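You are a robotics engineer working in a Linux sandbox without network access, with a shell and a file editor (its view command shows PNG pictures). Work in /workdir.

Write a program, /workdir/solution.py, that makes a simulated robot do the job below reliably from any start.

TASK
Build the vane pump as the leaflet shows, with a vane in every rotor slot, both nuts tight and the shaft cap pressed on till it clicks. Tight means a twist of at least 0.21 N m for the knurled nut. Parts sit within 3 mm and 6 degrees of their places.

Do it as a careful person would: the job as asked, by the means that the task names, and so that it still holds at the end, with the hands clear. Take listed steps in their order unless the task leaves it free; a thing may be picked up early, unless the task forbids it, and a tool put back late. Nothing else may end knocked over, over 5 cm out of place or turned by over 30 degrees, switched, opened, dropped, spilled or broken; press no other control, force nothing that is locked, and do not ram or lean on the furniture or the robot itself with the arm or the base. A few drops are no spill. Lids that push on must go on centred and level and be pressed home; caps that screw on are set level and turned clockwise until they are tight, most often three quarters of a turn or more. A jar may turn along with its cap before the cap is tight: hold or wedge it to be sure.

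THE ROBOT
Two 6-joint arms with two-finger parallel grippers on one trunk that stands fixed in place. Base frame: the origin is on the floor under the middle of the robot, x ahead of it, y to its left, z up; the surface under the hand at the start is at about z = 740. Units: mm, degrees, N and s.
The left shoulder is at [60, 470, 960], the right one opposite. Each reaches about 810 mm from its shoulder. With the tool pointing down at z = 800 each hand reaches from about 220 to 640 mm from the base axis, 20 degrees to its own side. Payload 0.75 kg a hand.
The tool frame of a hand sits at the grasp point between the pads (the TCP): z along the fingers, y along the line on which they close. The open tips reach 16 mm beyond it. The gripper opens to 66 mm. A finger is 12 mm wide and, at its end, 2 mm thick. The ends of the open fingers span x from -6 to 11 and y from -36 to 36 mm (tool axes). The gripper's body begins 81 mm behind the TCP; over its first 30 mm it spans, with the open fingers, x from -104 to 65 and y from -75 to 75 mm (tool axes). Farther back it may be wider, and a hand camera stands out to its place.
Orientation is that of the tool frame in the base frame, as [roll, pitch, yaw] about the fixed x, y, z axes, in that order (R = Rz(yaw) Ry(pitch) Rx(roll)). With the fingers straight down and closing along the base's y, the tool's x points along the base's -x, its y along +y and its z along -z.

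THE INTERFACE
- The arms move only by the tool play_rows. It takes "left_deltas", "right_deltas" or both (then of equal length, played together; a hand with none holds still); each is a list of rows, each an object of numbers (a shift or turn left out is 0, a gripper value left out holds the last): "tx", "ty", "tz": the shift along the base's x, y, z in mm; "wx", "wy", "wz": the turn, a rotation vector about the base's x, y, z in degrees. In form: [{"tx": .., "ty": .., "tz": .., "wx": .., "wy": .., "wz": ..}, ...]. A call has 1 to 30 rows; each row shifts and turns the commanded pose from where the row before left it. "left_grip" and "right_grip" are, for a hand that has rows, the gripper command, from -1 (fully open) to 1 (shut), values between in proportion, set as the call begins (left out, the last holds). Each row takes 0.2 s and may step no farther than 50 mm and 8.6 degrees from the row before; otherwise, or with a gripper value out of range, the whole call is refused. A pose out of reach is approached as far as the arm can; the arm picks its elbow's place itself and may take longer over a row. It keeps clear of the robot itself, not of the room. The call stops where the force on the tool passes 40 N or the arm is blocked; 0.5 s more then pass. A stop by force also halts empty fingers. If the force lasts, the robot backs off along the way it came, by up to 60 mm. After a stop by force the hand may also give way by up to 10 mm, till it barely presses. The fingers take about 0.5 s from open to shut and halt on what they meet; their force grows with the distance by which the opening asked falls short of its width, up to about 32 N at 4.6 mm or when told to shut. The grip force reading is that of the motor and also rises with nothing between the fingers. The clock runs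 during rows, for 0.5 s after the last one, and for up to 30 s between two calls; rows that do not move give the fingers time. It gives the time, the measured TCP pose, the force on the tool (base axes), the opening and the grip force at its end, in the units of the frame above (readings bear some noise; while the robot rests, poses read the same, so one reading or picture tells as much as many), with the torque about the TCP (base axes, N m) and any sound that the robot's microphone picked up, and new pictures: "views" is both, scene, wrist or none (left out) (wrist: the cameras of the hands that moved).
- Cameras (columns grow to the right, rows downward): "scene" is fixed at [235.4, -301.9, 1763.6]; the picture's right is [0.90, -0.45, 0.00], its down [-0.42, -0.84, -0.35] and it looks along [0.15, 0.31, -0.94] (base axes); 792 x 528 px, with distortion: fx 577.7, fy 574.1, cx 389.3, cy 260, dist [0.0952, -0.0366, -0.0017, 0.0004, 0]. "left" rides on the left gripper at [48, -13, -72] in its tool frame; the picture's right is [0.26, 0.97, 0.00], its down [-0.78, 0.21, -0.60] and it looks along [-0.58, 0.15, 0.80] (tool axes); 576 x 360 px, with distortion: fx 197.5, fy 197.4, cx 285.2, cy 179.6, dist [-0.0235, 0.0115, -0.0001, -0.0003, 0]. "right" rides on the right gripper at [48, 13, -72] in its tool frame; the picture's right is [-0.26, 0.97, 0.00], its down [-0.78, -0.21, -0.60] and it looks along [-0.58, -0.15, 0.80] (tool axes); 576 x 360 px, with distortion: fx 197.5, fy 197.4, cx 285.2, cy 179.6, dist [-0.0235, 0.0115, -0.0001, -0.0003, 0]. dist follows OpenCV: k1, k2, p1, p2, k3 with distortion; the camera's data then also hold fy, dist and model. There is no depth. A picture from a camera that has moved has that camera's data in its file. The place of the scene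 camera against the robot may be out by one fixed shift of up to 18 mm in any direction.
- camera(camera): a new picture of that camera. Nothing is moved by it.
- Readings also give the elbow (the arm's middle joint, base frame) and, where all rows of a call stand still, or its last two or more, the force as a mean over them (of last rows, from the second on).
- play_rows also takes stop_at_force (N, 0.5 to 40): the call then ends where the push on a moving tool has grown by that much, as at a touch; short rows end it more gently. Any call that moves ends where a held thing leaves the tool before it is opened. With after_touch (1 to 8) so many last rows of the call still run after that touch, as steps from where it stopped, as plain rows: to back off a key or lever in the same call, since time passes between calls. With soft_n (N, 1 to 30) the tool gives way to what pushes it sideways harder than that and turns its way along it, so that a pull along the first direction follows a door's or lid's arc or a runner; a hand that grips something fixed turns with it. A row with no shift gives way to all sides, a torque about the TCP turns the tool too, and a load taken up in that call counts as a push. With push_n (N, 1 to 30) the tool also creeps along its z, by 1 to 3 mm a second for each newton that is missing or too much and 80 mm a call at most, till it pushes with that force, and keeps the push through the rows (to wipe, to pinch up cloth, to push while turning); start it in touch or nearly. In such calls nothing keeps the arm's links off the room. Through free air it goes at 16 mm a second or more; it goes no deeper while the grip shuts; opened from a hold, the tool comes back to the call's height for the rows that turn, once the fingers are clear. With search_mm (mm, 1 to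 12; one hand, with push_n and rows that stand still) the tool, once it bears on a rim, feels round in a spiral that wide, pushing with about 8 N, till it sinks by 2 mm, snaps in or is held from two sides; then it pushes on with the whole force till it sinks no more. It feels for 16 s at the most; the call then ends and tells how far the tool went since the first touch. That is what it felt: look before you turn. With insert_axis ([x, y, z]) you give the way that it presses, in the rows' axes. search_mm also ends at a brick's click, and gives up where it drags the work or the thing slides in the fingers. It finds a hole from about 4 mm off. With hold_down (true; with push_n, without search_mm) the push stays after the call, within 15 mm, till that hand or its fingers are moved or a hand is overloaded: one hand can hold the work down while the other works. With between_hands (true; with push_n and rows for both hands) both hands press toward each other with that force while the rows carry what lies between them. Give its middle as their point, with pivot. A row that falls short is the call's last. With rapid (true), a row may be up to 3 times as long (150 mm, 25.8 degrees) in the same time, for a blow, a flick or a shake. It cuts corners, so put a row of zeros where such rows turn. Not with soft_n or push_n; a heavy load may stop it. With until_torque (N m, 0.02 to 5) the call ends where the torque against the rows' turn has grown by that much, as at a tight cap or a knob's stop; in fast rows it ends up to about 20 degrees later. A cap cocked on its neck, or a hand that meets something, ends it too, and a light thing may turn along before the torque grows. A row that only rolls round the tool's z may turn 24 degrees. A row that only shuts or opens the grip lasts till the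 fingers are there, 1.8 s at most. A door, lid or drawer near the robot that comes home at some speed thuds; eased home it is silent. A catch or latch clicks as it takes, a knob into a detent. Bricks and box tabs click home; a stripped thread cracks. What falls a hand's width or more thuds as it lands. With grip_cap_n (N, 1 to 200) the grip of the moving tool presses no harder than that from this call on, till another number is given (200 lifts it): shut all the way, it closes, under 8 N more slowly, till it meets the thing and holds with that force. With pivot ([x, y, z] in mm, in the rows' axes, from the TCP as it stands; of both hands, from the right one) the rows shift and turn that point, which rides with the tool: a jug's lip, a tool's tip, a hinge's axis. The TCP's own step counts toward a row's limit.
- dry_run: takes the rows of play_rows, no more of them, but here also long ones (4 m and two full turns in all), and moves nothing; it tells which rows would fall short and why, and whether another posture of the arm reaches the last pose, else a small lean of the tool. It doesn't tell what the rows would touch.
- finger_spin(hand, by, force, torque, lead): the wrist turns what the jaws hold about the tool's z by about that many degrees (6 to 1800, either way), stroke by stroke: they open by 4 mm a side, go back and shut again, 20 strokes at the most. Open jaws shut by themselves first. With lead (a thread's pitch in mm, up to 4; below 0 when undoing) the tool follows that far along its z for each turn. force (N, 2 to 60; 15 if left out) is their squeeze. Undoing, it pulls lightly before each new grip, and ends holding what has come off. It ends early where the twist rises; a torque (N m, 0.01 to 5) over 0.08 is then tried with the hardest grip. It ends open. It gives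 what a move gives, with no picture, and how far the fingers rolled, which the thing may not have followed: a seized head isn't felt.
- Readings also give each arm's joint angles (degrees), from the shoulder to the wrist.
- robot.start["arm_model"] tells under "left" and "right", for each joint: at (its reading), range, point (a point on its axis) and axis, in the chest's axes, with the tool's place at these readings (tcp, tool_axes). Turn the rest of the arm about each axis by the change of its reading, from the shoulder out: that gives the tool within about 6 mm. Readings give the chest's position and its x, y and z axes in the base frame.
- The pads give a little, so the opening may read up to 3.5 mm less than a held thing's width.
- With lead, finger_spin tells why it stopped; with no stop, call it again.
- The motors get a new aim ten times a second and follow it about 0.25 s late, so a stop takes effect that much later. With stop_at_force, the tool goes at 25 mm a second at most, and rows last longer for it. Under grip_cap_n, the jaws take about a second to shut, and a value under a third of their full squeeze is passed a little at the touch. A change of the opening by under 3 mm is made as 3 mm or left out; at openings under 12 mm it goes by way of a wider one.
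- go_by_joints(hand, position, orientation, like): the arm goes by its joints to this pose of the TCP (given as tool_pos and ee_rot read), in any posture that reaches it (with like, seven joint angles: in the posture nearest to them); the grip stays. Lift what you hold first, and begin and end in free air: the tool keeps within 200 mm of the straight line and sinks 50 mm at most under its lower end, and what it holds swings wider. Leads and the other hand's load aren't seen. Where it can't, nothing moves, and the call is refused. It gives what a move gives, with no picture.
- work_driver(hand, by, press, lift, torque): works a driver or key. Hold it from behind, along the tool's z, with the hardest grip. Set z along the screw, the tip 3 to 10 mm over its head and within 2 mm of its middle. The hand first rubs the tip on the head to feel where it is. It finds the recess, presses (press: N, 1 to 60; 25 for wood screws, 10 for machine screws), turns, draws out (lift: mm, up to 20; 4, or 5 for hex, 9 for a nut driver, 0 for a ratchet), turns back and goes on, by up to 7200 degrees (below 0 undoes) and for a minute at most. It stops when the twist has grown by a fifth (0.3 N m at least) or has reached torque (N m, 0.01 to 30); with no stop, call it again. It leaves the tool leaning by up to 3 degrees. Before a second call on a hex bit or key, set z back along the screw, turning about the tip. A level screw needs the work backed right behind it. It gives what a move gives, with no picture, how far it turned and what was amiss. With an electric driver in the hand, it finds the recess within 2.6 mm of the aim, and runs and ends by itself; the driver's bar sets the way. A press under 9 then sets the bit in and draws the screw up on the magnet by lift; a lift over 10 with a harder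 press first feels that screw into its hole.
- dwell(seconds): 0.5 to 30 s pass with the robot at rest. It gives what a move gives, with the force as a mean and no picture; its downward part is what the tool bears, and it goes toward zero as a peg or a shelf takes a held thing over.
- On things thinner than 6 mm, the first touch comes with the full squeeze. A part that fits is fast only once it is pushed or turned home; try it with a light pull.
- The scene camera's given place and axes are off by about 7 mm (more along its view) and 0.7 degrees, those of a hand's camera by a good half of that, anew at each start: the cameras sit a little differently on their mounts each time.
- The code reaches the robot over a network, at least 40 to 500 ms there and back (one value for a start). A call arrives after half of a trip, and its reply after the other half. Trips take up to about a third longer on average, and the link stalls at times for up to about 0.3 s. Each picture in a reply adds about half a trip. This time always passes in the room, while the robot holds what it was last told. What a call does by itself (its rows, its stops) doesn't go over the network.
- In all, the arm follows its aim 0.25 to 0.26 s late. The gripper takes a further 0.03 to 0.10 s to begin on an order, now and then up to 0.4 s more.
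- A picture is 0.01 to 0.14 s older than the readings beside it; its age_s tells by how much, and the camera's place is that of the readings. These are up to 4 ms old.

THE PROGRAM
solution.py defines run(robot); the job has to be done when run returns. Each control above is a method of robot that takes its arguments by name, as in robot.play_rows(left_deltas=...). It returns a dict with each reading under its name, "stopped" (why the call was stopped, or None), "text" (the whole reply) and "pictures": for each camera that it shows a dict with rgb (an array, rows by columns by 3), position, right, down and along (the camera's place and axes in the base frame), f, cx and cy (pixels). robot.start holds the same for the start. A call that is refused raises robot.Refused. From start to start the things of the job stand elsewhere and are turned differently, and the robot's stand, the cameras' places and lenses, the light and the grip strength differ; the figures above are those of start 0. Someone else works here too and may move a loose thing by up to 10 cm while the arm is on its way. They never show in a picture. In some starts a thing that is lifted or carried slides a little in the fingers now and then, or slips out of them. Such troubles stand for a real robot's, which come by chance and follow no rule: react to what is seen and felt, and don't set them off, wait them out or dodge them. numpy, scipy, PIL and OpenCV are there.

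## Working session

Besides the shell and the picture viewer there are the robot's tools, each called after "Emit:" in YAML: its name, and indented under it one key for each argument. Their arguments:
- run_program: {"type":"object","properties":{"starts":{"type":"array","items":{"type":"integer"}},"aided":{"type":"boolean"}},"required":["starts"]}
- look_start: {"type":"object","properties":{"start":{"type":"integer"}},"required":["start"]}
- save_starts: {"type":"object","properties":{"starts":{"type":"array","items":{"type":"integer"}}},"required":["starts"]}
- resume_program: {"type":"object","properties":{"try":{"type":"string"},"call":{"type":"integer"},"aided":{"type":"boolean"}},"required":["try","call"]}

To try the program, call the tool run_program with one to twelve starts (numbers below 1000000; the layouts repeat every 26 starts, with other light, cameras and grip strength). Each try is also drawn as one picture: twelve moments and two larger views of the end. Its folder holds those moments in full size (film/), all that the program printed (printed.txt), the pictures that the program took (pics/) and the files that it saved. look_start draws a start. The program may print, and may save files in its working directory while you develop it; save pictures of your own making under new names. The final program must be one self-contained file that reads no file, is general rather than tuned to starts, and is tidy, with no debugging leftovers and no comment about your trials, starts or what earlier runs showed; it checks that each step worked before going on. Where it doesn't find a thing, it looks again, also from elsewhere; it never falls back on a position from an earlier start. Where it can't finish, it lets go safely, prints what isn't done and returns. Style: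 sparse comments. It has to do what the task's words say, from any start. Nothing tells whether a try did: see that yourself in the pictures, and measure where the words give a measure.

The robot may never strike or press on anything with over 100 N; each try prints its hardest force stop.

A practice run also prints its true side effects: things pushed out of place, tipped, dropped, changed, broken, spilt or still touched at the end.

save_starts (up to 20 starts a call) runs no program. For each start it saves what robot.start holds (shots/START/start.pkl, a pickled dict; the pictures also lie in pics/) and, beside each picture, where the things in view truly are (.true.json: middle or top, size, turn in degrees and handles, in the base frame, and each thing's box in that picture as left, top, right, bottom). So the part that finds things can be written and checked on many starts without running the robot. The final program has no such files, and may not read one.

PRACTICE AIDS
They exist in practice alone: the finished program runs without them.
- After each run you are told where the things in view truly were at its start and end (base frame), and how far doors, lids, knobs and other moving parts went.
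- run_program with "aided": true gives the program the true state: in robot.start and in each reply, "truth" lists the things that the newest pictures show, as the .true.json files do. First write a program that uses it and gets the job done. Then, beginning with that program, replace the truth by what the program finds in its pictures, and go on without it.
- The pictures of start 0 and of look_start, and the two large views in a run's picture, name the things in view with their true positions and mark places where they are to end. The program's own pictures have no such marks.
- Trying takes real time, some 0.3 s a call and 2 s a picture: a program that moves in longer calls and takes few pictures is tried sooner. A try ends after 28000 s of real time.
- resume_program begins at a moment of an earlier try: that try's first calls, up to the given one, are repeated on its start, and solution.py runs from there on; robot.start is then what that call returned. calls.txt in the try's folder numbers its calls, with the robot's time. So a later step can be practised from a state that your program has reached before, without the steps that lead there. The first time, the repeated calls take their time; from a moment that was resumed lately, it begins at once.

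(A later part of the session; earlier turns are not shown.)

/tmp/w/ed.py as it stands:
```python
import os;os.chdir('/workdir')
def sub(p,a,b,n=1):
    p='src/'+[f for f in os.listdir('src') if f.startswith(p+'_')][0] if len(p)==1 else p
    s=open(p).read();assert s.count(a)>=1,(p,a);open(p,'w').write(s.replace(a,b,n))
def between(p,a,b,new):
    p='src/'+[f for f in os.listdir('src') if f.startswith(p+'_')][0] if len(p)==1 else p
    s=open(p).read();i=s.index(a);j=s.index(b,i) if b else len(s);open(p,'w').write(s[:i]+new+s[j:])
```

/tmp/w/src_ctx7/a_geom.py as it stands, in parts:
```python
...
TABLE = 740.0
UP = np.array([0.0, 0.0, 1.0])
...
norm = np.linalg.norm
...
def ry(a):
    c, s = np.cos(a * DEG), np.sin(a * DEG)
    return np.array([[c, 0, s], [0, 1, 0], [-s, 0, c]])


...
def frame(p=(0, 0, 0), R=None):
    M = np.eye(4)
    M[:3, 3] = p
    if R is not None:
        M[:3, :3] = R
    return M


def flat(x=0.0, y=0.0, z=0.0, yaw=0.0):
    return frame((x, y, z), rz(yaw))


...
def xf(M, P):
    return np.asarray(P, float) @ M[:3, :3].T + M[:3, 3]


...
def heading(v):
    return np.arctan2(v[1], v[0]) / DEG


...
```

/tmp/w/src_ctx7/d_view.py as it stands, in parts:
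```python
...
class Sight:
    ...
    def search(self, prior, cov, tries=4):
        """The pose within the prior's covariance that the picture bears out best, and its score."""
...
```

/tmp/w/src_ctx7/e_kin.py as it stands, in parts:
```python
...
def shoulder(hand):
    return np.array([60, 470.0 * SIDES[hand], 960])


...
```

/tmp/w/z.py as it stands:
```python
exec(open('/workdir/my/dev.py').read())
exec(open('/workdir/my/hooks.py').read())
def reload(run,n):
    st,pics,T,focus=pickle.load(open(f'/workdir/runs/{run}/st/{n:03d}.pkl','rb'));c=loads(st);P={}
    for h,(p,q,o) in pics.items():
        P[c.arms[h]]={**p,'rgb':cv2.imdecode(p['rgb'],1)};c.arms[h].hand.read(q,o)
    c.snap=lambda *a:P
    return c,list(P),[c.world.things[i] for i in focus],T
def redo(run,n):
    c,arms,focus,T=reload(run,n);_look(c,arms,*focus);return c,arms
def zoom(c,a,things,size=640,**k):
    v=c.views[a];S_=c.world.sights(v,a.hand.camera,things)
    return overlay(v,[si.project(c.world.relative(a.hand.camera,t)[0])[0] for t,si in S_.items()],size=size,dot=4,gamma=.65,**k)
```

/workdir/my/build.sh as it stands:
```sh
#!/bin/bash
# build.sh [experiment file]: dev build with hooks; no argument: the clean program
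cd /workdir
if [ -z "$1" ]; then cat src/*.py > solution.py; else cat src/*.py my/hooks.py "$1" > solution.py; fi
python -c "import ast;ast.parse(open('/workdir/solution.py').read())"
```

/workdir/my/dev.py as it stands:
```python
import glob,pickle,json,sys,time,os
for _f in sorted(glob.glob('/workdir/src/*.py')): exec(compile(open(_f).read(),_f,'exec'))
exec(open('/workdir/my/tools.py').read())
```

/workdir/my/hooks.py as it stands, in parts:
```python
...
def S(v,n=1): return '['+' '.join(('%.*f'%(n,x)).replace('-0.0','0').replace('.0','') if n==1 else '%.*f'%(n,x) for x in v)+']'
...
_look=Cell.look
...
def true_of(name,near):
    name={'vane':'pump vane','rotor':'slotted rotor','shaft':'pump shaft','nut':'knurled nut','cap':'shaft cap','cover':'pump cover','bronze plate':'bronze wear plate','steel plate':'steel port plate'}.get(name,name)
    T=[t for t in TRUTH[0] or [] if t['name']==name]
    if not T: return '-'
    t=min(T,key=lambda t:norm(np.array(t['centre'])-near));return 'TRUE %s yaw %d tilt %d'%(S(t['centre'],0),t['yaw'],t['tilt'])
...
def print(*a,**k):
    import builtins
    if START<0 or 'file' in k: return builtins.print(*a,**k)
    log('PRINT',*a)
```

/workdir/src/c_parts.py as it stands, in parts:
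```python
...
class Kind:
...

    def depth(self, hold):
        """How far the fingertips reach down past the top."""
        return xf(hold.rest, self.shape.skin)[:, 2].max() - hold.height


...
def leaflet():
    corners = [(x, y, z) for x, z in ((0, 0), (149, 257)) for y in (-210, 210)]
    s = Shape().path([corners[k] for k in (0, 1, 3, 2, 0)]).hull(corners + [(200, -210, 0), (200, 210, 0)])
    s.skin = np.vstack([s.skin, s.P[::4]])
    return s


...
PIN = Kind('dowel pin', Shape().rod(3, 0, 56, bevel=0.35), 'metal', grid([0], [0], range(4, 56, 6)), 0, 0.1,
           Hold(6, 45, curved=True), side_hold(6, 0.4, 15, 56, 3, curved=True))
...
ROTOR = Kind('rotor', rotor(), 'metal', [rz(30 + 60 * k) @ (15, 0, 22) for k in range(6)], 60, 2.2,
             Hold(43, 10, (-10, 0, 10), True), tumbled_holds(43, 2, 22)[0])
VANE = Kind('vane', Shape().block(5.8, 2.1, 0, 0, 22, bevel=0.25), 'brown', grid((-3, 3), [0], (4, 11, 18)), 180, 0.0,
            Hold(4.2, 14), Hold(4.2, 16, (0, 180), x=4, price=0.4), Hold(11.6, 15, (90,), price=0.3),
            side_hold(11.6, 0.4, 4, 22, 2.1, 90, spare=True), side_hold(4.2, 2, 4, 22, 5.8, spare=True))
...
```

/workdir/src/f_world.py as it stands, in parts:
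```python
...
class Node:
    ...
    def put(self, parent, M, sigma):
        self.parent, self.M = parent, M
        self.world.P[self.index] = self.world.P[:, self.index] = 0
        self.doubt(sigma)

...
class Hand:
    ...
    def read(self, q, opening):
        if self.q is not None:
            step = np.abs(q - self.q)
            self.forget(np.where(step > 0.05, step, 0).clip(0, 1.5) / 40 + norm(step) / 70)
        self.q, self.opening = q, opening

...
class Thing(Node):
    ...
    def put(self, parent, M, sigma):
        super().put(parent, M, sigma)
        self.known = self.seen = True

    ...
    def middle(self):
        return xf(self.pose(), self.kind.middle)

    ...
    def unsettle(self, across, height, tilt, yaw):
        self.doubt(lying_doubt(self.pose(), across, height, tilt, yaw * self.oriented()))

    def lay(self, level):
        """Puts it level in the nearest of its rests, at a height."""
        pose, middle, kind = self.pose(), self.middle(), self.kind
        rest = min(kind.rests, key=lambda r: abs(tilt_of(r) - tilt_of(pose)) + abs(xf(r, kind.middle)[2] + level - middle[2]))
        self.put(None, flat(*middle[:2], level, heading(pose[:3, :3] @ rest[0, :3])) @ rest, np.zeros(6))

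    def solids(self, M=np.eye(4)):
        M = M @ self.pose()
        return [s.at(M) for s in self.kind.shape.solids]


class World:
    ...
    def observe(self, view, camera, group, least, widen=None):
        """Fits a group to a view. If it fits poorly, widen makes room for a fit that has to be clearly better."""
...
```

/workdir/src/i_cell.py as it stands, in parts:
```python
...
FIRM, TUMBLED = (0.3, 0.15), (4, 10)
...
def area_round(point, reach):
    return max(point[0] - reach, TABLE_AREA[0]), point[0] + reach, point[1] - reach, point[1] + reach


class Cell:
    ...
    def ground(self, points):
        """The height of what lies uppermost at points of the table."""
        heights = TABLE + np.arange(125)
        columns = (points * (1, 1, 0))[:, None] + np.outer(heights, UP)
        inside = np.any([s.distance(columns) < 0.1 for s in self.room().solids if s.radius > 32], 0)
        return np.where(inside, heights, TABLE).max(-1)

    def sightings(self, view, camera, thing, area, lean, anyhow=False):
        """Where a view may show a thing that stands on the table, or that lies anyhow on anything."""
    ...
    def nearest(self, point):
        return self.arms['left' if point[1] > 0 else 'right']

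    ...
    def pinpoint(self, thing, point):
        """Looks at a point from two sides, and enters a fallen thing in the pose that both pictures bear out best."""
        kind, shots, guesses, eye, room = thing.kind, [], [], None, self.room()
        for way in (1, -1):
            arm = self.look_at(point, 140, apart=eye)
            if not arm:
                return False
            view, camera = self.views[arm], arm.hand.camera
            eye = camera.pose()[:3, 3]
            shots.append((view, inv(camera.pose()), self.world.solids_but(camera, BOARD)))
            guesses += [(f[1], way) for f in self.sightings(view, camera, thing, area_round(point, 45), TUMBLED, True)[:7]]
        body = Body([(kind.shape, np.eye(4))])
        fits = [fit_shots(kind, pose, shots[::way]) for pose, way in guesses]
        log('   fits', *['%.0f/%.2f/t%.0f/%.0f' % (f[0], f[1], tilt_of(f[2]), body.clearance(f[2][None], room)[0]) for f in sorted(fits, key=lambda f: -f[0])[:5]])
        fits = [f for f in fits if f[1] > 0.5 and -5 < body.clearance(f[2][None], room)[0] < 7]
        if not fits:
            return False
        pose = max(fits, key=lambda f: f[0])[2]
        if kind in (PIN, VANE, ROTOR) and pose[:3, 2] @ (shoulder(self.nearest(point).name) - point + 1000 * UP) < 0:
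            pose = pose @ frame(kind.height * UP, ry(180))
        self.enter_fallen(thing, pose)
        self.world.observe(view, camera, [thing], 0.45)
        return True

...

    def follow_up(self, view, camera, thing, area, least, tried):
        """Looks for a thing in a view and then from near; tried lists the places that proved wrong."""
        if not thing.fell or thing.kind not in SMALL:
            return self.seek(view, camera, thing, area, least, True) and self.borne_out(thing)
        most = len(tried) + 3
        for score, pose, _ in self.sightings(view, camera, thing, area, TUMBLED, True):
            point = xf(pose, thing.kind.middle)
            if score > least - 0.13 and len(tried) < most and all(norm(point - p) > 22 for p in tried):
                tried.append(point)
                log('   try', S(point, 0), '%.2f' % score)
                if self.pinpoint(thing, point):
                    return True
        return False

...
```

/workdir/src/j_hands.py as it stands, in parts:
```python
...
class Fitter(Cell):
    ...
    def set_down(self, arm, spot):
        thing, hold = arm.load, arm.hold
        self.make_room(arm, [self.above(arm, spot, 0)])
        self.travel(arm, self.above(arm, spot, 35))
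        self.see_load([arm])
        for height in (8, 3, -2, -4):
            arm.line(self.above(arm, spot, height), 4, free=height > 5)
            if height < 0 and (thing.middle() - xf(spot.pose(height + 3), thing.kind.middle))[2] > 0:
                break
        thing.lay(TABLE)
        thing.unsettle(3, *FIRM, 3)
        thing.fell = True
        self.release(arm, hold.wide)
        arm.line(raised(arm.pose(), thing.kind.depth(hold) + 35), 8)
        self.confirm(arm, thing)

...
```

```bash
cd /workdir; cat > /tmp/w/e6.py <<'E'
exec(open('/tmp/w/ed.py').read())
sub('c','''    def depth(self, hold):''','''    def attitude(self, pose):
        """Which of its own directions is up at a pose, with those that look alike taken as one."""
        x, y, z = pose[2, :3]
        return np.abs([x, y, z]) if self.period == 180 else np.array([np.hypot(x, y), 0, z])

    def level(self, pose, height):
        """The nearest pose in which it rests on level ground at a height."""
        rest = min(self.rests, key=lambda r: norm(self.attitude(r) - self.attitude(pose)))
        return flat(*xf(pose, self.middle)[:2], height, heading(pose[:3, :3] @ rest[0, :3])) @ rest

    def depth(self, hold):''')
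between('f','    def lay(self','    def solids(self, M','')
sub('j','''        thing.lay(TABLE)
''','''        thing.put(None, thing.kind.level(thing.pose(), TABLE), np.zeros(6))
''')
between('i','''        pose = max(fits, key=lambda f: f[0])[2]''','    def follow_up(','''        self.enter_fallen(thing, max(fits, key=lambda f: f[0])[2])
        self.world.observe(view, camera, [thing], 0.45)
        return True

    def enter_fallen(self, thing, pose):
        """Enters a thing at a pose, level on its ground if it is nearly so; of like ends the handier is its top."""
        kind, point = thing.kind, xf(pose, thing.kind.middle)
        if kind in (PIN, VANE, ROTOR) and pose[:3, 2] @ (shoulder(self.nearest(point).name) - point + 1000 * UP) < 0:
            pose = pose @ frame(kind.height * UP, ry(180))
        if kind is not VANE and abs(pose[2, 2]) < 0.7:
            pose = pose @ flat(yaw=heading(-pose[2, :2]))
        level = kind.level(pose, self.ground(xf(pose, kind.spots)).max())
        rests = norm(kind.attitude(level) - kind.attitude(pose)) < 0.15 and norm(xf(level, kind.middle) - point) < 4.5
        thing.put(None, level if rests else pose, np.zeros(6))
        thing.unsettle(*((3, 0.5, 0.7, 3) if rests else (3, 2, 3, 3)))

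''')
E
python /tmp/w/e6.py; my/build.sh my/x9.py; cat > /tmp/w/t1.py <<'E'
exec(open('/tmp/w/z.py').read())
def log(*a): pass
import re
for run in ('033_start130','033_start133'):
    L=open(f'/workdir/runs/{run}/log.txt').read().split('\n');names={'dowel':'dowel pin'}
    for i,l in enumerate(L):
        if 'TOSS' in l:
            n=int(next(re.search(r'look (\d+)',m)[1] for m in L[i:] if ' look ' in m and 'held' not in m))
            k=int(next(re.search(r'checkpoint d(\d+)',m)[1] for m in L[i:] if 'checkpoint' in m))
            c,arms,focus,T=reload(run,n);_look(c,arms,*focus);t=c.world.things[k];TRUTH[0]=T;a=arms[0]
            t0=time.time();F=c.sightings(c.views[a],a.hand.camera,t,area_round(t.middle(),160),TUMBLED,True)
            pl=[]
            for s,p,_ in F:
                m=xf(p,t.kind.middle)
                if all(norm(m-q)>22 for q,_ in pl) and s>.25: pl.append((m,s))
            print(n,t.kind.name,'%.1fs'%(time.time()-t0),*['%s%.2f'%(S(m,0),s) for m,s in pl[:4]],'|',true_of(t.kind.name,t.middle()), 'leaf',S(c.leaflet.pose()[:2,3],0))
E
python /tmp/w/t1.py
```

```text
9 dowel pin 0.7s [601 -58 739]0.45 [528 -87 761]0.39 [593 -66 769]0.32 | TRUE [583 -82 768] yaw -80 tilt 0 leaf [707 45]
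16 shaft 1.5s [503 -115 760]0.31 | TRUE [604 -199 813] yaw -97 tilt 0 leaf [707 44]
36 vane 2.4s [483 -80 761]0.68 [433 -176 746]0.42 | TRUE [490 -75 758] yaw -83 tilt 90 leaf [708 45]
43 vane 2.2s [515 -157 741]0.89 | TRUE [490 -75 758] yaw -83 tilt 90 leaf [707 45]
50 vane 2.1s [555 -131 742]0.86 | TRUE [490 -75 758] yaw -83 tilt 90 leaf [707 41]
57 nut 1.3s [464 -151 753]0.68 | TRUE [470 -148 751] yaw -160 tilt 180 leaf [707 40]
64 nut 1.1s | TRUE [470 -148 751] yaw -160 tilt 180 leaf [707 40]
83 cap 1.0s [388 -87 748]0.91 | TRUE [389 -85 748] yaw -63 tilt 0 leaf [707 41]
90 dowel pin 0.9s [587 -117 744]0.68 [555 -91 753]0.32 [516 -95 783]0.30 | TRUE [441 -65 780] yaw -70 tilt 0 leaf [707 41]
102 rotor 1.1s [604 -298 776]0.82 [570 -107 730]0.60 [562 -173 765]0.49 [550 -184 780]0.45 | TRUE [609 -294 777] yaw -89 tilt 0 leaf [707 42]
9 dowel pin 1.0s [542 91 759]0.44 [427 41 783]0.42 [543 -86 754]0.26 [551 -104 740]0.25 | TRUE [539 170 752] yaw 146 tilt 109 leaf [714 -13]
20 shaft 1.0s [392 -119 737]0.56 [376 -89 790]0.29 [418 23 800]0.26 | TRUE [386 -123 747] yaw 169 tilt 91 leaf [712 -12]
29 vane 2.5s [482 -102 744]0.59 [472 -93 763]0.51 [390 -161 746]0.41 [382 -107 743]0.36 | TRUE [481 -98 748] yaw 178 tilt 129 leaf [712 -11]
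36 vane 2.6s [394 -158 747]0.50 [487 77 763]0.48 [466 -92 767]0.46 [447 83 757]0.45 | TRUE [464 -40 813] yaw 0 tilt 0 leaf [712 -11]
44 vane 2.3s [396 -159 747]0.49 [383 -105 743]0.35 | TRUE [464 -40 813] yaw 0 tilt 0 leaf [712 -11]
51 nut 1.3s [580 -84 752]0.85 [479 42 816]0.38 [509 48 813]0.36 [488 18 820]0.31 | TRUE [582 -82 751] yaw 10 tilt 0 leaf [713 -10]
58 nut 1.4s [690 -46 754]0.59 | TRUE [582 -82 751] yaw 10 tilt 0 leaf [713 -11]
76 cap 1.2s [437 68 758]0.33 | - leaf [712 -10]
93 dowel pin 1.0s [383 -83 767]0.55 [503 -93 783]0.40 [524 -68 769]0.39 [511 -125 732]0.37 | TRUE [435 -63 780] yaw -101 tilt 0 leaf [713 -11]
100 rotor 1.3s [524 -125 749]0.83 [457 -143 780]0.53 [379 -119 752]0.44 [427 -1 759]0.41 | TRUE [522 -126 751] yaw -117 tilt 0 leaf [713 -11]
```

```bash
cd /workdir && wc src/*.py && cat my/build.sh && cat my/x4.py && cat my/x9.py
```

```text
   119    380   2563 src/a_geom.py
   126    878   5645 src/b_shape.py
   207   1456  10606 src/c_parts.py
   179   1298   9377 src/d_view.py
    79    556   3378 src/e_kin.py
   357   2074  16603 src/f_world.py
   210   1385  10775 src/g_arm.py
   197   1341   9768 src/h_plan.py
   301   1829  16088 src/i_cell.py
   483   2981  26072 src/j_hands.py
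   268   1591  13718 src/k_build.py
  2526  15769 124593 total
#!/bin/bash
# build.sh [experiment file]: dev build with hooks; no argument: the clean program
cd /workdir
if [ -z "$1" ]; then cat src/*.py > solution.py; else cat src/*.py my/hooks.py "$1" > solution.py; fi
python -c "import ast;ast.parse(open('/workdir/solution.py').read())"
def todo(c,names=None,first=0):
    for i,(name,step,thing) in enumerate(c.steps()):
        if i>=first and (names is None or i in names):
            try: c.do(name,step,thing)
            except Exception:
                log('FAILED',name,traceback.format_exc())
                try: c.withdraw()
                except Exception: log(traceback.format_exc())
            mark(c,'s%02d'%i)
PLAN={}
def run(robot):
    c=Builder(Spy(robot))
    try:
        c.prepare();mark(c,'survey');todo(c,PLAN.get(START));c.withdraw()
    except Exception: log(traceback.format_exc())
    mark(c,'end')
rng=np.random.default_rng(START)
def toss(c,arm,goal,frac,tip=0):
    corners=find_way(arm,goal,c.room()+arm_body(c.other(arm)))
    if corners is not None:
        path=joint_path(corners);arm.follow(path[:max(1,int(frac*len(path)))])
    if tip:
        for s in (1,-1):
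            g=raised(arm.pose()@frame(R=ry(tip*s)),25)
            if arm.straight(g) is not None: arm.line(g);break
    log('TOSS',arm.load.kind.name,S(arm.load.middle(),0))
    arm.grip(arm.hold.width+14,3);arm.grip(0,4)
def told(c,t):
    log('PRINT FOUND',t.kind.name,t.known,S(t.middle(),0),'tilt %d head %d'%(tilt_of(t.pose()),heading(t.pose()[:3,2])),'%.2f'%t.score,true_of(t.kind.name,t.middle()))
def run(robot):
    c=Builder(Spy(robot))
    try:
        c.survey()
        for t,tip in ((c.pins[0],0),(c.shaft,0),(c.vanes[0],0),(c.vanes[2],0),(c.vanes[5],15),(c.nuts[0],40),(c.nuts[1],25),(c.cap,45),(c.pins[1],0),(c.rotor,0)):
            try:
                seat=c.seats.get(t) or Seat(c.base,flat(0,16,8,90),(22,),13)
                arm,seat=c.pick(t,seat)
                toss(c,arm,c.above(arm,seat,seat.entries[0]+HOVER),rng.uniform(.3,.9),tip)
                c.recover(t);told(c,t)
            except Exception: log('FAILED',t.kind.name,traceback.format_exc())
            mark(c,'d%02d'%c.world.things.index(t))
        c.withdraw();next(c.overviews())
    except Exception: log(traceback.format_exc())
    mark(c,'end')
```

```bash
cd /workdir && cat src/a_geom.py src/b_shape.py src/c_parts.py
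```

```text
"""Builds the vane pump: one hand carries and fits each part while the other watches it."""
import collections
import dataclasses
import functools
import itertools

import cv2
import numpy as np
from scipy.optimize import linear_sum_assignment
from scipy.spatial import ConvexHull
from scipy.spatial.distance import cdist
from scipy.spatial.transform import Rotation

# ---------------------------------------------------------------- geometry (mm, degrees)

TABLE = 740.0
UP = np.array([0.0, 0.0, 1.0])
DEG = np.pi / 180
norm = np.linalg.norm


def rx(a):
    c, s = np.cos(a * DEG), np.sin(a * DEG)
    return np.array([[1, 0, 0], [0, c, -s], [0, s, c]])


def ry(a):
    c, s = np.cos(a * DEG), np.sin(a * DEG)
    return np.array([[c, 0, s], [0, 1, 0], [-s, 0, c]])


def rz(a):
    c, s = np.cos(a * DEG), np.sin(a * DEG)
    return np.array([[c, -s, 0], [s, c, 0], [0, 0, 1]])


def frame(p=(0, 0, 0), R=None):
    M = np.eye(4)
    M[:3, 3] = p
    if R is not None:
        M[:3, :3] = R
    return M


def flat(x=0.0, y=0.0, z=0.0, yaw=0.0):
    return frame((x, y, z), rz(yaw))


def inv(M):
    return frame(-M[:3, :3].T @ M[:3, 3], M[:3, :3].T)


def xf(M, P):
    return np.asarray(P, float) @ M[:3, :3].T + M[:3, 3]


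def turn(w):
    return cv2.Rodrigues(np.asarray(w, float) * DEG)[0]


def delta(A, B):
    """Shift and turn, in the outer axes, that take pose A to pose B."""
    w = cv2.Rodrigues(B[:3, :3] @ A[:3, :3].T)[0][:, 0] / DEG
    return np.concatenate([B[:3, 3] - A[:3, 3], w])


def moved(A, d):
    return frame(A[:3, 3] + d[:3], turn(d[3:]) @ A[:3, :3])


def nudge(d):
    return frame(d[:3], turn(d[3:]))


def local_delta(A, B):
    return delta(np.eye(4), inv(A) @ B)


def shifted(A, d):
    return frame(A[:3, 3] + d, A[:3, :3])


def raised(A, h):
    return shifted(A, UP * h)


def skew(v):
    return np.array([[0, -v[2], v[1]], [v[2], 0, -v[0]], [-v[1], v[0], 0]])


def adjoint(M):
    """Takes a small shift and turn in M's axes to the outer axes."""
    out = np.zeros((6, 6))
    out[:3, :3] = out[3:, 3:] = M[:3, :3]
    out[:3, 3:] = skew(M[:3, 3]) @ M[:3, :3] * DEG
    return out


def wrap(a, period=360):
    return (a + period / 2) % period - period / 2


def heading(v):
    return np.arctan2(v[1], v[0]) / DEG


def yaw_of(M):
    return heading(M[:3, 0])


def tilt_of(M):
    return np.arccos(np.clip(M[2, 2], -1, 1)) / DEG


def tool(p, azimuth, tilt):
    """Tool pose whose fingers point down and, by tilt, toward azimuth."""
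    return frame(p, rz(azimuth) @ ry(-tilt) @ np.diag([-1.0, 1.0, -1.0]))


# ---------------------------------------------------------------- shapes

SPACING = 2.0
FAN = np.arange(16) * np.pi / 8
FACES = np.vstack([np.c_[np.cos(FAN), np.sin(FAN), 0 * FAN], UP, -UP])


class Solid:
    """A convex body, A p <= b; inset is how far inside it its own edge samples may lie."""

    def __init__(self, A, b, centre, radius, inset=0.0):
        self.A, self.b, self.centre, self.radius, self.inset = A, b, np.asarray(centre, float), radius, inset

    def at(self, M, grow=0.0):
        A = self.A @ M[:3, :3].T
        return Solid(A, self.b + A @ M[:3, 3] + grow, xf(M, self.centre), self.radius + 2 * grow, self.inset)

    def distance(self, P):
        return (P @ self.A.T - self.b).max(-1)

    def hides(self, eye, P):
        rate = (P - eye) @ self.A.T
        t = (self.b - self.inset - 0.45 - self.A @ eye) / np.where(np.abs(rate) < 1e-9, 1e-9, rate)
        return np.where(rate < 0, t, 0).max(1).clip(0) < np.where(rate >= 0, t, 1).min(1).clip(None, 1)


def hidden(solids, eye, P):
    """Which of the points P lie behind any of the solids, seen from eye."""
    out = np.zeros(len(P), bool)
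    if len(P) and solids:
        ray, c = P - eye, np.array([s.centre for s in solids]) - eye
        along, length = c @ ray.T, (ray * ray).sum(1)
        t = np.clip(along / length, 0, 1)
        near = (c * c).sum(1)[:, None] - 2 * t * along + t * t * length < np.array([[s.radius ** 2] for s in solids])
        for k in np.flatnonzero(near.any(1)):
            i = np.flatnonzero(near[k] & ~out)
            out[i] = solids[k].hides(eye, P[i])
    return out


class Shape:
    """A thing as edge samples (to fit it), solids and skin points (for sight lines and clearance)."""

    def __init__(self):
        self.P, self.D, self.skin = np.zeros((0, 3)), np.zeros((0, 3)), np.zeros((0, 3))
        self.solids, self.drums = [], []

    def line(self, a, b):
        a, b = np.asarray(a, float), np.asarray(b, float)
        n = int(norm(b - a) / SPACING + 0.5)
        if n:
            self.P = np.vstack([self.P, a + np.outer((np.arange(n) + 0.5) / n, b - a)])
            self.D = np.vstack([self.D, np.tile((b - a) / norm(b - a), (n, 1))])
        return self

    def path(self, points):
            self.line(a, b)
        return self

    def arc(self, at, r, z, a0=0, a1=360, r2=None):
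        r2 = r2 or r
        n = max(int((a1 - a0) * DEG * r / SPACING + 0.5), int((a1 - a0) / 30), 1)
        a = (a0 + (np.arange(n) + 0.5) / n * (a1 - a0)) * DEG
        D = np.c_[-r * np.sin(a), r2 * np.cos(a), 0 * a]
        self.P = np.vstack([self.P, np.c_[at[0] + r * np.cos(a), at[1] + r2 * np.sin(a), 0 * a + z]])
        self.D = np.vstack([self.D, D / norm(D, axis=1)[:, None]])
        return self

    def loop(self, hx, hy, r, z, at=(0, 0)):
        x, y = at
        for k, (sx, sy) in enumerate(((1, 1), (-1, 1), (-1, -1), (1, -1))):
            if r > 1:
                self.arc((x + sx * (hx - r), y + sy * (hy - r)), r, z, 90 * k, 90 * k + 90)
        for s in (1, -1):
            self.line((x - hx + r, y + s * hy, z), (x + hx - r, y + s * hy, z))
            self.line((x + s * hx, y - hy + r, z), (x + s * hx, y + hy - r, z))
        return self

    def block(self, hx, hy, r, z0, z1, at=(0, 0), edges='tbs', bevel=0.0):
        """Upright block with round corners; edges names what shows of it: top, bottom, sides."""
        for name, z in (('t', z1 - bevel), ('b', z0 + bevel)):
            if name in edges:
                self.loop(hx - bevel, hy - bevel, max(r - bevel, 0), z, at)
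        centre, hz = np.array([*at, (z0 + z1) / 2]), (z1 - z0) / 2
        A = FACES if r > 1 else FACES[[0, 4, 8, 12, 16, 17]]
        self.solids.append(Solid(A, np.abs(A) @ (hx - r, hy - r, hz - r) + r + A @ centre, centre,
                                 norm([hx, hy, hz]), bevel))
        if 's' in edges:
            self.drums.append((centre, hx, hy, hz - bevel, r))
        rim = Shape().loop(hx, hy, r, 0, at).P[::2]
        levels = np.linspace(z1, z0, int(2 * hz / (6 if hx < 8 else 25)) + 2)
        self.skin = np.vstack([self.skin] + [rim + UP * z for z in levels])
        return self

    def rod(self, r, z0, z1, at=(0, 0), edges='tbs', bevel=0.0):
        return self.block(r, r, r, z0, z1, at, edges, bevel)

    def hull(self, points):
        points = np.array(points, float)
        planes = np.unique(ConvexHull(points).equations.round(3), axis=0)
        centre = (points.min(0) + points.max(0)) / 2
        self.solids.append(Solid(planes[:, :3], -planes[:, 3], centre, norm(points - centre, axis=1).max()))
        self.skin = np.vstack([self.skin, points])
        return self

    def outline(self, eye):
        """Edge samples, with the side outlines as they show from eye."""
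        P, D = [self.P], [self.D]
        for centre, hx, hy, hz, r in self.drums:
            e = eye - centre
            n = max(int(2 * hz / SPACING), 1)
            z = ((np.arange(n) + 0.5) / n * 2 - 1) * max(hz - 0.7, 0)
            for sx, sy in ((1, 1), (-1, 1), (-1, -1), (1, -1)):
                cx, cy = sx * (hx - r), sy * (hy - r)
                d = np.hypot(e[0] - cx, e[1] - cy)
                if d < r + 0.5:
                    continue
                for side in (1, -1):
                    a = np.arctan2(e[1] - cy, e[0] - cx) + side * np.arccos(r / d)
                    if np.cos(a) * sx >= 0 and np.sin(a) * sy >= 0:
                        P.append(centre + (cx + r * np.cos(a), cy + r * np.sin(a), 0) + np.outer(z, UP))
                        D.append(np.tile(UP, (n, 1)))
        return np.vstack(P), np.vstack(D)


# ---------------------------------------------------------------- the things of the job

STUDS = ((35, 13), (-35, -13))
DOWELS = ((-35, 13), (35, -13))
STUD_TOP = 61.0
BODY_TOP = TABLE + 62
OPEN = 66.0
UPRIGHT = np.eye(4)


class Hold:
    """A way to take a thing that lies in a rest: across width, at x along it, with the fingertips down to height.

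    A spare hold only serves to move the thing to a handier place."""

    def __init__(self, width, height, azimuths=(0,), curved=False, x=0.0, tilts=(-40, 65), roll=0, price=0.0, spare=False,
                 rest=UPRIGHT):
        self.width, self.height, self.azimuths, self.curved = width, height, np.array(azimuths), curved
        self.x, self.tilts, self.roll, self.price, self.spare, self.rest = x, tilts, roll, price, spare, rest
        self.wide, self.loose = min(width + (12 if x else 18), OPEN), min(width + (7 if curved or width > 20 else 4.5), OPEN)

    def suits(self, pose):
        return abs(tilt_of(pose) - tilt_of(self.rest)) < 45


class Kind:
    """A kind of thing. Its frame stands at the middle of its foot; spots are points of its colour.

    It looks the same turned by period (0: round). Its rests are the ways it can lie, upright first."""

    def __init__(self, name, shape, colour, spots, period, weight=0.0, *holds):
        self.name, self.shape, self.colour, self.period = name, shape, colour, period
        self.spots, self.weight, self.holds = np.array(spots, float), weight, holds
        self.rests = list({rest.tobytes(): rest for rest in [UPRIGHT] + [hold.rest for hold in holds]}.values())
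        self.low, self.high = shape.skin.min(0), shape.skin.max(0)
        self.height = self.high[2]
        self.middle = (self.low + self.high) / 2
        self.radius = norm(self.high - self.middle)
        self.slant = max(3, 100 / self.radius)

    def attitude(self, pose):
        """Which of its own directions is up at a pose, with those that look alike taken as one."""
        x, y, z = pose[2, :3]
        return np.abs([x, y, z]) if self.period == 180 else np.array([np.hypot(x, y), 0, z])

    def level(self, pose, height):
        """The nearest pose in which it rests on level ground at a height."""
        rest = min(self.rests, key=lambda r: norm(self.attitude(r) - self.attitude(pose)))
        return flat(*xf(pose, self.middle)[:2], height, heading(pose[:3, :3] @ rest[0, :3])) @ rest

    def depth(self, hold):
        """How far the fingertips reach down past the top."""
        return xf(hold.rest, self.shape.skin)[:, 2].max() - hold.height


def grid(xs, ys, zs):
    return list(itertools.product(xs, ys, zs))


def plate(height, bevel, bore=None, ports=False):
    s = Shape().block(48, 29, 15.5, 0, height, bevel=bevel)
    for z in (0, height):
        for stud, dowel in zip(STUDS, DOWELS):
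            s.arc(stud, 4.4, z).arc(dowel, 3.2, z)
        if bore:
            s.arc((0, 0), bore[0], z, r2=bore[1])
        for x, y, _ in grid((-15, 15), (-8.8, 8.8), [0] * ports):
            s.arc((x, y), 2.2, z)
    return s


def body():
    s = Shape().block(48, 29, 15.5, -10.5, 0, edges='ts', bevel=0.2).block(47, 28, 15, -47, -10.5, edges='')
    s.block(87.3, 57.2, 4.5, -62, -47, edges='t').block(71, 25, 10, -47, -38, edges='').arc((0, 0), 7.1, 0)
    for stud, dowel, side in zip(STUDS, DOWELS, (1, -1)):
        s.rod(3.8, 0, STUD_TOP - 1.5, stud, 's').rod(2.75, STUD_TOP - 1.5, STUD_TOP, stud, 't').arc(dowel, 3.05, 0)
        s.block(11, 5, 0, -35, -13, (19 * side, -34), edges='')
        s.path([(19.1 * side + 9.5 * np.cos(a), -39.7, 9.5 * np.sin(a) - 24.1) for a in np.arange(0, 361, 15) * DEG])
        s.path([(x * side, -29.1, z) for x, z in ((10.8, -2.8), (27.1, -2.8), (27.1, -10.4), (10.8, -10.4), (10.8, -2.8))])
    return s


def rotor():
    s = Shape().rod(21.5, 0, 22, edges='s', bevel=0.3)
    for k in range(6):
        M = flat(yaw=60 * k)
        s.arc((0, 0), 21.2, 21.7, 60 * k + 8, 60 * k + 52).arc((0, 0), 21.2, 0.3, 60 * k + 7, 60 * k + 53)
        s.path(xf(M, [(21, 2.5, 21.7), (9.5, 2.5, 21.7), (9.5, -2.5, 21.7), (21, -2.5, 21.7)]))
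        s.path(xf(M, [(6.4, 3.6, 21.7), (6.4, -3.6, 21.7)]))
        for side in (2.3, -2.3):
            s.path(xf(M, [(21.4, side, 1), (21.4, side, 21)]))
    return s


def shaft():
    s = Shape().rod(5.1, 0, 13, edges='bs').rod(7, 13, 30, bevel=0.3).rod(6.7, 30, 52, edges='s')
    return s.rod(5.8, 52, 94, edges='ts', bevel=0.5)


def board():
    s = Shape().block(124, 98, 0, 0, 10)
    for x in (-89, -41, 41, 89):
        s.block(4, 90, 0, 10, 18, (x, 0), edges='t')
    return s


def tray():
    s = Shape().block(110, 64.3, 5.5, 0, 26, (0, -0.7), bevel=0.3)
    return s.arc((-90, 39), 4, 26).arc((-50, 39), 4, 26).arc((0, 39), 8, 26)


def leaflet():
    corners = [(x, y, z) for x, z in ((0, 0), (149, 257)) for y in (-210, 210)]
    s = Shape().path([corners[k] for k in (0, 1, 3, 2, 0)]).hull(corners + [(200, -210, 0), (200, 210, 0)])
    s.skin = np.vstack([s.skin, s.P[::4]])
    return s


def round_holds(width, height):
    return [Hold(width, height, curved=True, roll=roll, price=abs(roll) / 12, spare=bool(roll)) for roll in (0, 8, -8, 15, -15)]


def side_hold(width, height, x, length, radius, yaw=0, **more):
    """A hold on a thing that lies with its top toward x and its axis at the height radius."""
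    return Hold(width, height, (0, 180), x=x, rest=frame((-length / 2, 0, radius), ry(90) @ rz(yaw)), **more)


def tumbled_holds(width, x, length):
    return (side_hold(width, width / 2 - 6.5, x, length, width / 2, curved=True, spare=True),
            Hold(width, 2, curved=True, spare=True, rest=frame(UP * length, rx(180))))


def plate_spots(z):
    return grid((-40, -24, 0, 24, 40), (-22, 22), [z]) + grid((-42, -28, 28, 42), [0], [z])


BASE = Kind('pump body', body(), 'dark', grid((-75, -40, 0, 40, 75), (-51, 49), [-47]) + grid((-80, 80), (-30, 0, 30), [-47]), 180)
TRAY = Kind('tray', tray(), 'blue', grid(range(-100, 101, 40), (-56, -20, 10, 56), [26]), 360)
BOARD = Kind('board', board(), 'wood', grid((-114, -65, -15, 15, 65, 114), (-92, -50, 0, 50, 92), [10]), 180)
LEAFLET = Kind('leaflet', leaflet(), 'paper', [(0.58 * z, y, z) for z in (8, 60, 120, 180) for y in range(-195, 196, 65)], 360)
PIN = Kind('dowel pin', Shape().rod(3, 0, 56, bevel=0.35), 'metal', grid([0], [0], range(4, 56, 6)), 0, 0.1,
           Hold(6, 45, curved=True), side_hold(6, 0.4, 15, 56, 3, curved=True))
SHAFT = Kind('shaft', shaft(), 'metal', grid([0], [0], range(5, 94, 7)), 60, 0.8, Hold(11.6, 70, range(0, 60, 10), True),
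             side_hold(11.6, 1, 15, 94, 7, curved=True))
ROTOR = Kind('rotor', rotor(), 'metal', [rz(30 + 60 * k) @ (15, 0, 22) for k in range(6)], 60, 2.2,
             Hold(43, 10, (-10, 0, 10), True), tumbled_holds(43, 2, 22)[0])
VANE = Kind('vane', Shape().block(5.8, 2.1, 0, 0, 22, bevel=0.25), 'brown', grid((-3, 3), [0], (4, 11, 18)), 180, 0.0,
            Hold(4.2, 14), Hold(4.2, 16, (0, 180), x=4, price=0.4), Hold(11.6, 15, (90,), price=0.3),
            side_hold(11.6, 0.4, 4, 22, 2.1, 90, spare=True), side_hold(4.2, 2, 4, 22, 5.8, spare=True))
BRONZE = Kind('bronze plate', plate(8, 0.3, (7.5, 7.5), True), 'bronze', plate_spots(8), 180, 3.4, Hold(58, 1))
RING = Kind('cam ring', plate(22, 0.3, (25.7, 22.6)), 'iron', grid((-42, -30, 30, 42), (-21, 0, 21), [22]), 180, 5.2,
            Hold(58, 8), Hold(24, 12, (90, -90), x=36, tilts=(-25, 35), price=1.5, spare=True))
STEEL = Kind('steel plate', plate(8, 0.3, (6.5, 6.5), True), 'grey', plate_spots(8), 180, 3.1, Hold(58, 1))
COVER = Kind('cover', plate(13, 0.6).rod(14.3, 13, 18.5, bevel=0.3).arc((0, 0), 5.9, 18.5), 'pale', plate_spots(13), 180, 2.0,
             Hold(58, 2.5), Hold(28.6, 13, range(0, 180, 20), True, tilts=(-30, 40), price=1.0, spare=True))
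NUT = Kind('nut', Shape().rod(14, 10, 22, bevel=0.6).rod(8.7, 0, 10, edges='bs').arc((0, 0), 4.1, 22), 'brass',
           grid((-8, 8), (-8, 8), [17]) + [(0, 0, 12)], 0, 0.5, *round_holds(28, 11.5), *tumbled_holds(28, 5, 22))
CAP = Kind('cap', Shape().rod(9, 0, 16, bevel=0.6).arc((0, 0), 5.9, 0), 'red', grid((-4, 4), (-4, 4), [10]), 0, 0.0,
           *round_holds(18, 5), *tumbled_holds(18, 1, 16))
PLATES, SLENDER = (BRONZE, RING, STEEL, COVER), (PIN, SHAFT)
SMALL = (PIN, SHAFT, ROTOR, VANE, NUT, CAP)

TRAY_PLACES = ([(PIN, flat(x, 39, 10)) for x in (-90, -50)] + [(SHAFT, flat(0, 39, 4)), (ROTOR, flat(70, 33, 26))]
               + [(VANE, flat(x, -43, 19, 90)) for x in range(-90, 91, 36)])
BOARD_PLACES = [(BRONZE, flat(65, -52, 18)), (STEEL, flat(65, 52, 18))]

# Colours as middle and spread of log(red / green), log(blue / green) and log(green).
COLOURS = {
    'blue': ((-0.42, 0.58, 4.4), (0.3, 0.25, 1.0)),
    'wood': ((0.3, -0.52, 4.8), (0.14, 0.25, 0.7)),
    'bronze': ((0.4, -0.8, 4.7), (0.17, 0.33, 0.8)),
    'brown': ((0.5, -0.4, 4.0), (0.24, 0.4, 0.9)),
    'brass': ((0.12, -0.9, 4.9), (0.14, 0.32, 0.8)),
    'red': ((1.1, -0.1, 4.1), (0.42, 0.25, 0.9)),
    'dark': ((0.0, 0.02, 3.5), (0.16, 0.16, 0.6)),
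    'iron': ((-0.02, 0.02, 3.9), (0.16, 0.16, 0.7)),
    'grey': ((0.0, 0.02, 4.7), (0.12, 0.15, 0.55)),
    'pale': ((0.0, -0.03, 5.2), (0.1, 0.14, 0.45)),
    'paper': ((0.02, -0.08, 5.3), (0.1, 0.13, 0.4)),
    'metal': ((-0.05, -0.03, 4.8), (0.16, 0.16, 0.8)),
}

# ---------------------------------------------------------------- the hand, in its tool frame

PINCH = np.array([3.1, 0.0, 12.0])
CAMERA = {'right': frame((48.3, 12.8, -72.3), Rotation.from_matrix(
    [[-0.2561, -0.7757, -0.5768], [0.9667, -0.2056, -0.1527], [0, -0.5967, 0.8025]]).as_matrix())}
CAMERA['left'] = np.diag([1, -1, 1, 1]) @ CAMERA['right'] @ np.diag([-1, 1, 1, 1])


@functools.lru_cache(None)
def hand_shape(opening):
    s = Shape()
    for side in (1, -1):
        def finger(points):
            return (np.array(points, float) + (0, opening / 2, 0)) * (1, side, 1)
        s.path(finger([(8.6, 3.3, 14.0), (17.7, 23.4, -32.0)])).path(finger([(-2.6, 0.2, 13.9), (-25.7, 6.7, -50.2)]))
        s.path(finger([(7.2, -0.05, 16.3), (-0.8, -0.05, 16.3)]))
        waist = grid((19.4, -22.3), (5.7, 27.2), [-40.5])
        tip = grid((8.1, -1.8), (0, 2.1), [16.3])
        s.hull(finger(np.vstack(np.linspace(tip, waist, 17))))
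        s.hull(finger(waist + [(x, y, z) for x, z in ((29, -44), (36, -56), (35, -72), (20, -84), (-32, -65), (-28, -84))
                               for y in (6, 32)]))
    s.hull(grid((-34, 27), (-77, 77), (-79, -130))).hull(grid((30, 68), (-25, 25), (-70, -102)))
    return s.hull(grid((-109, -30), (-30, 30), (-80, -160))).hull(grid((-40, 40), (-40, 40), (-130, -230)))
```

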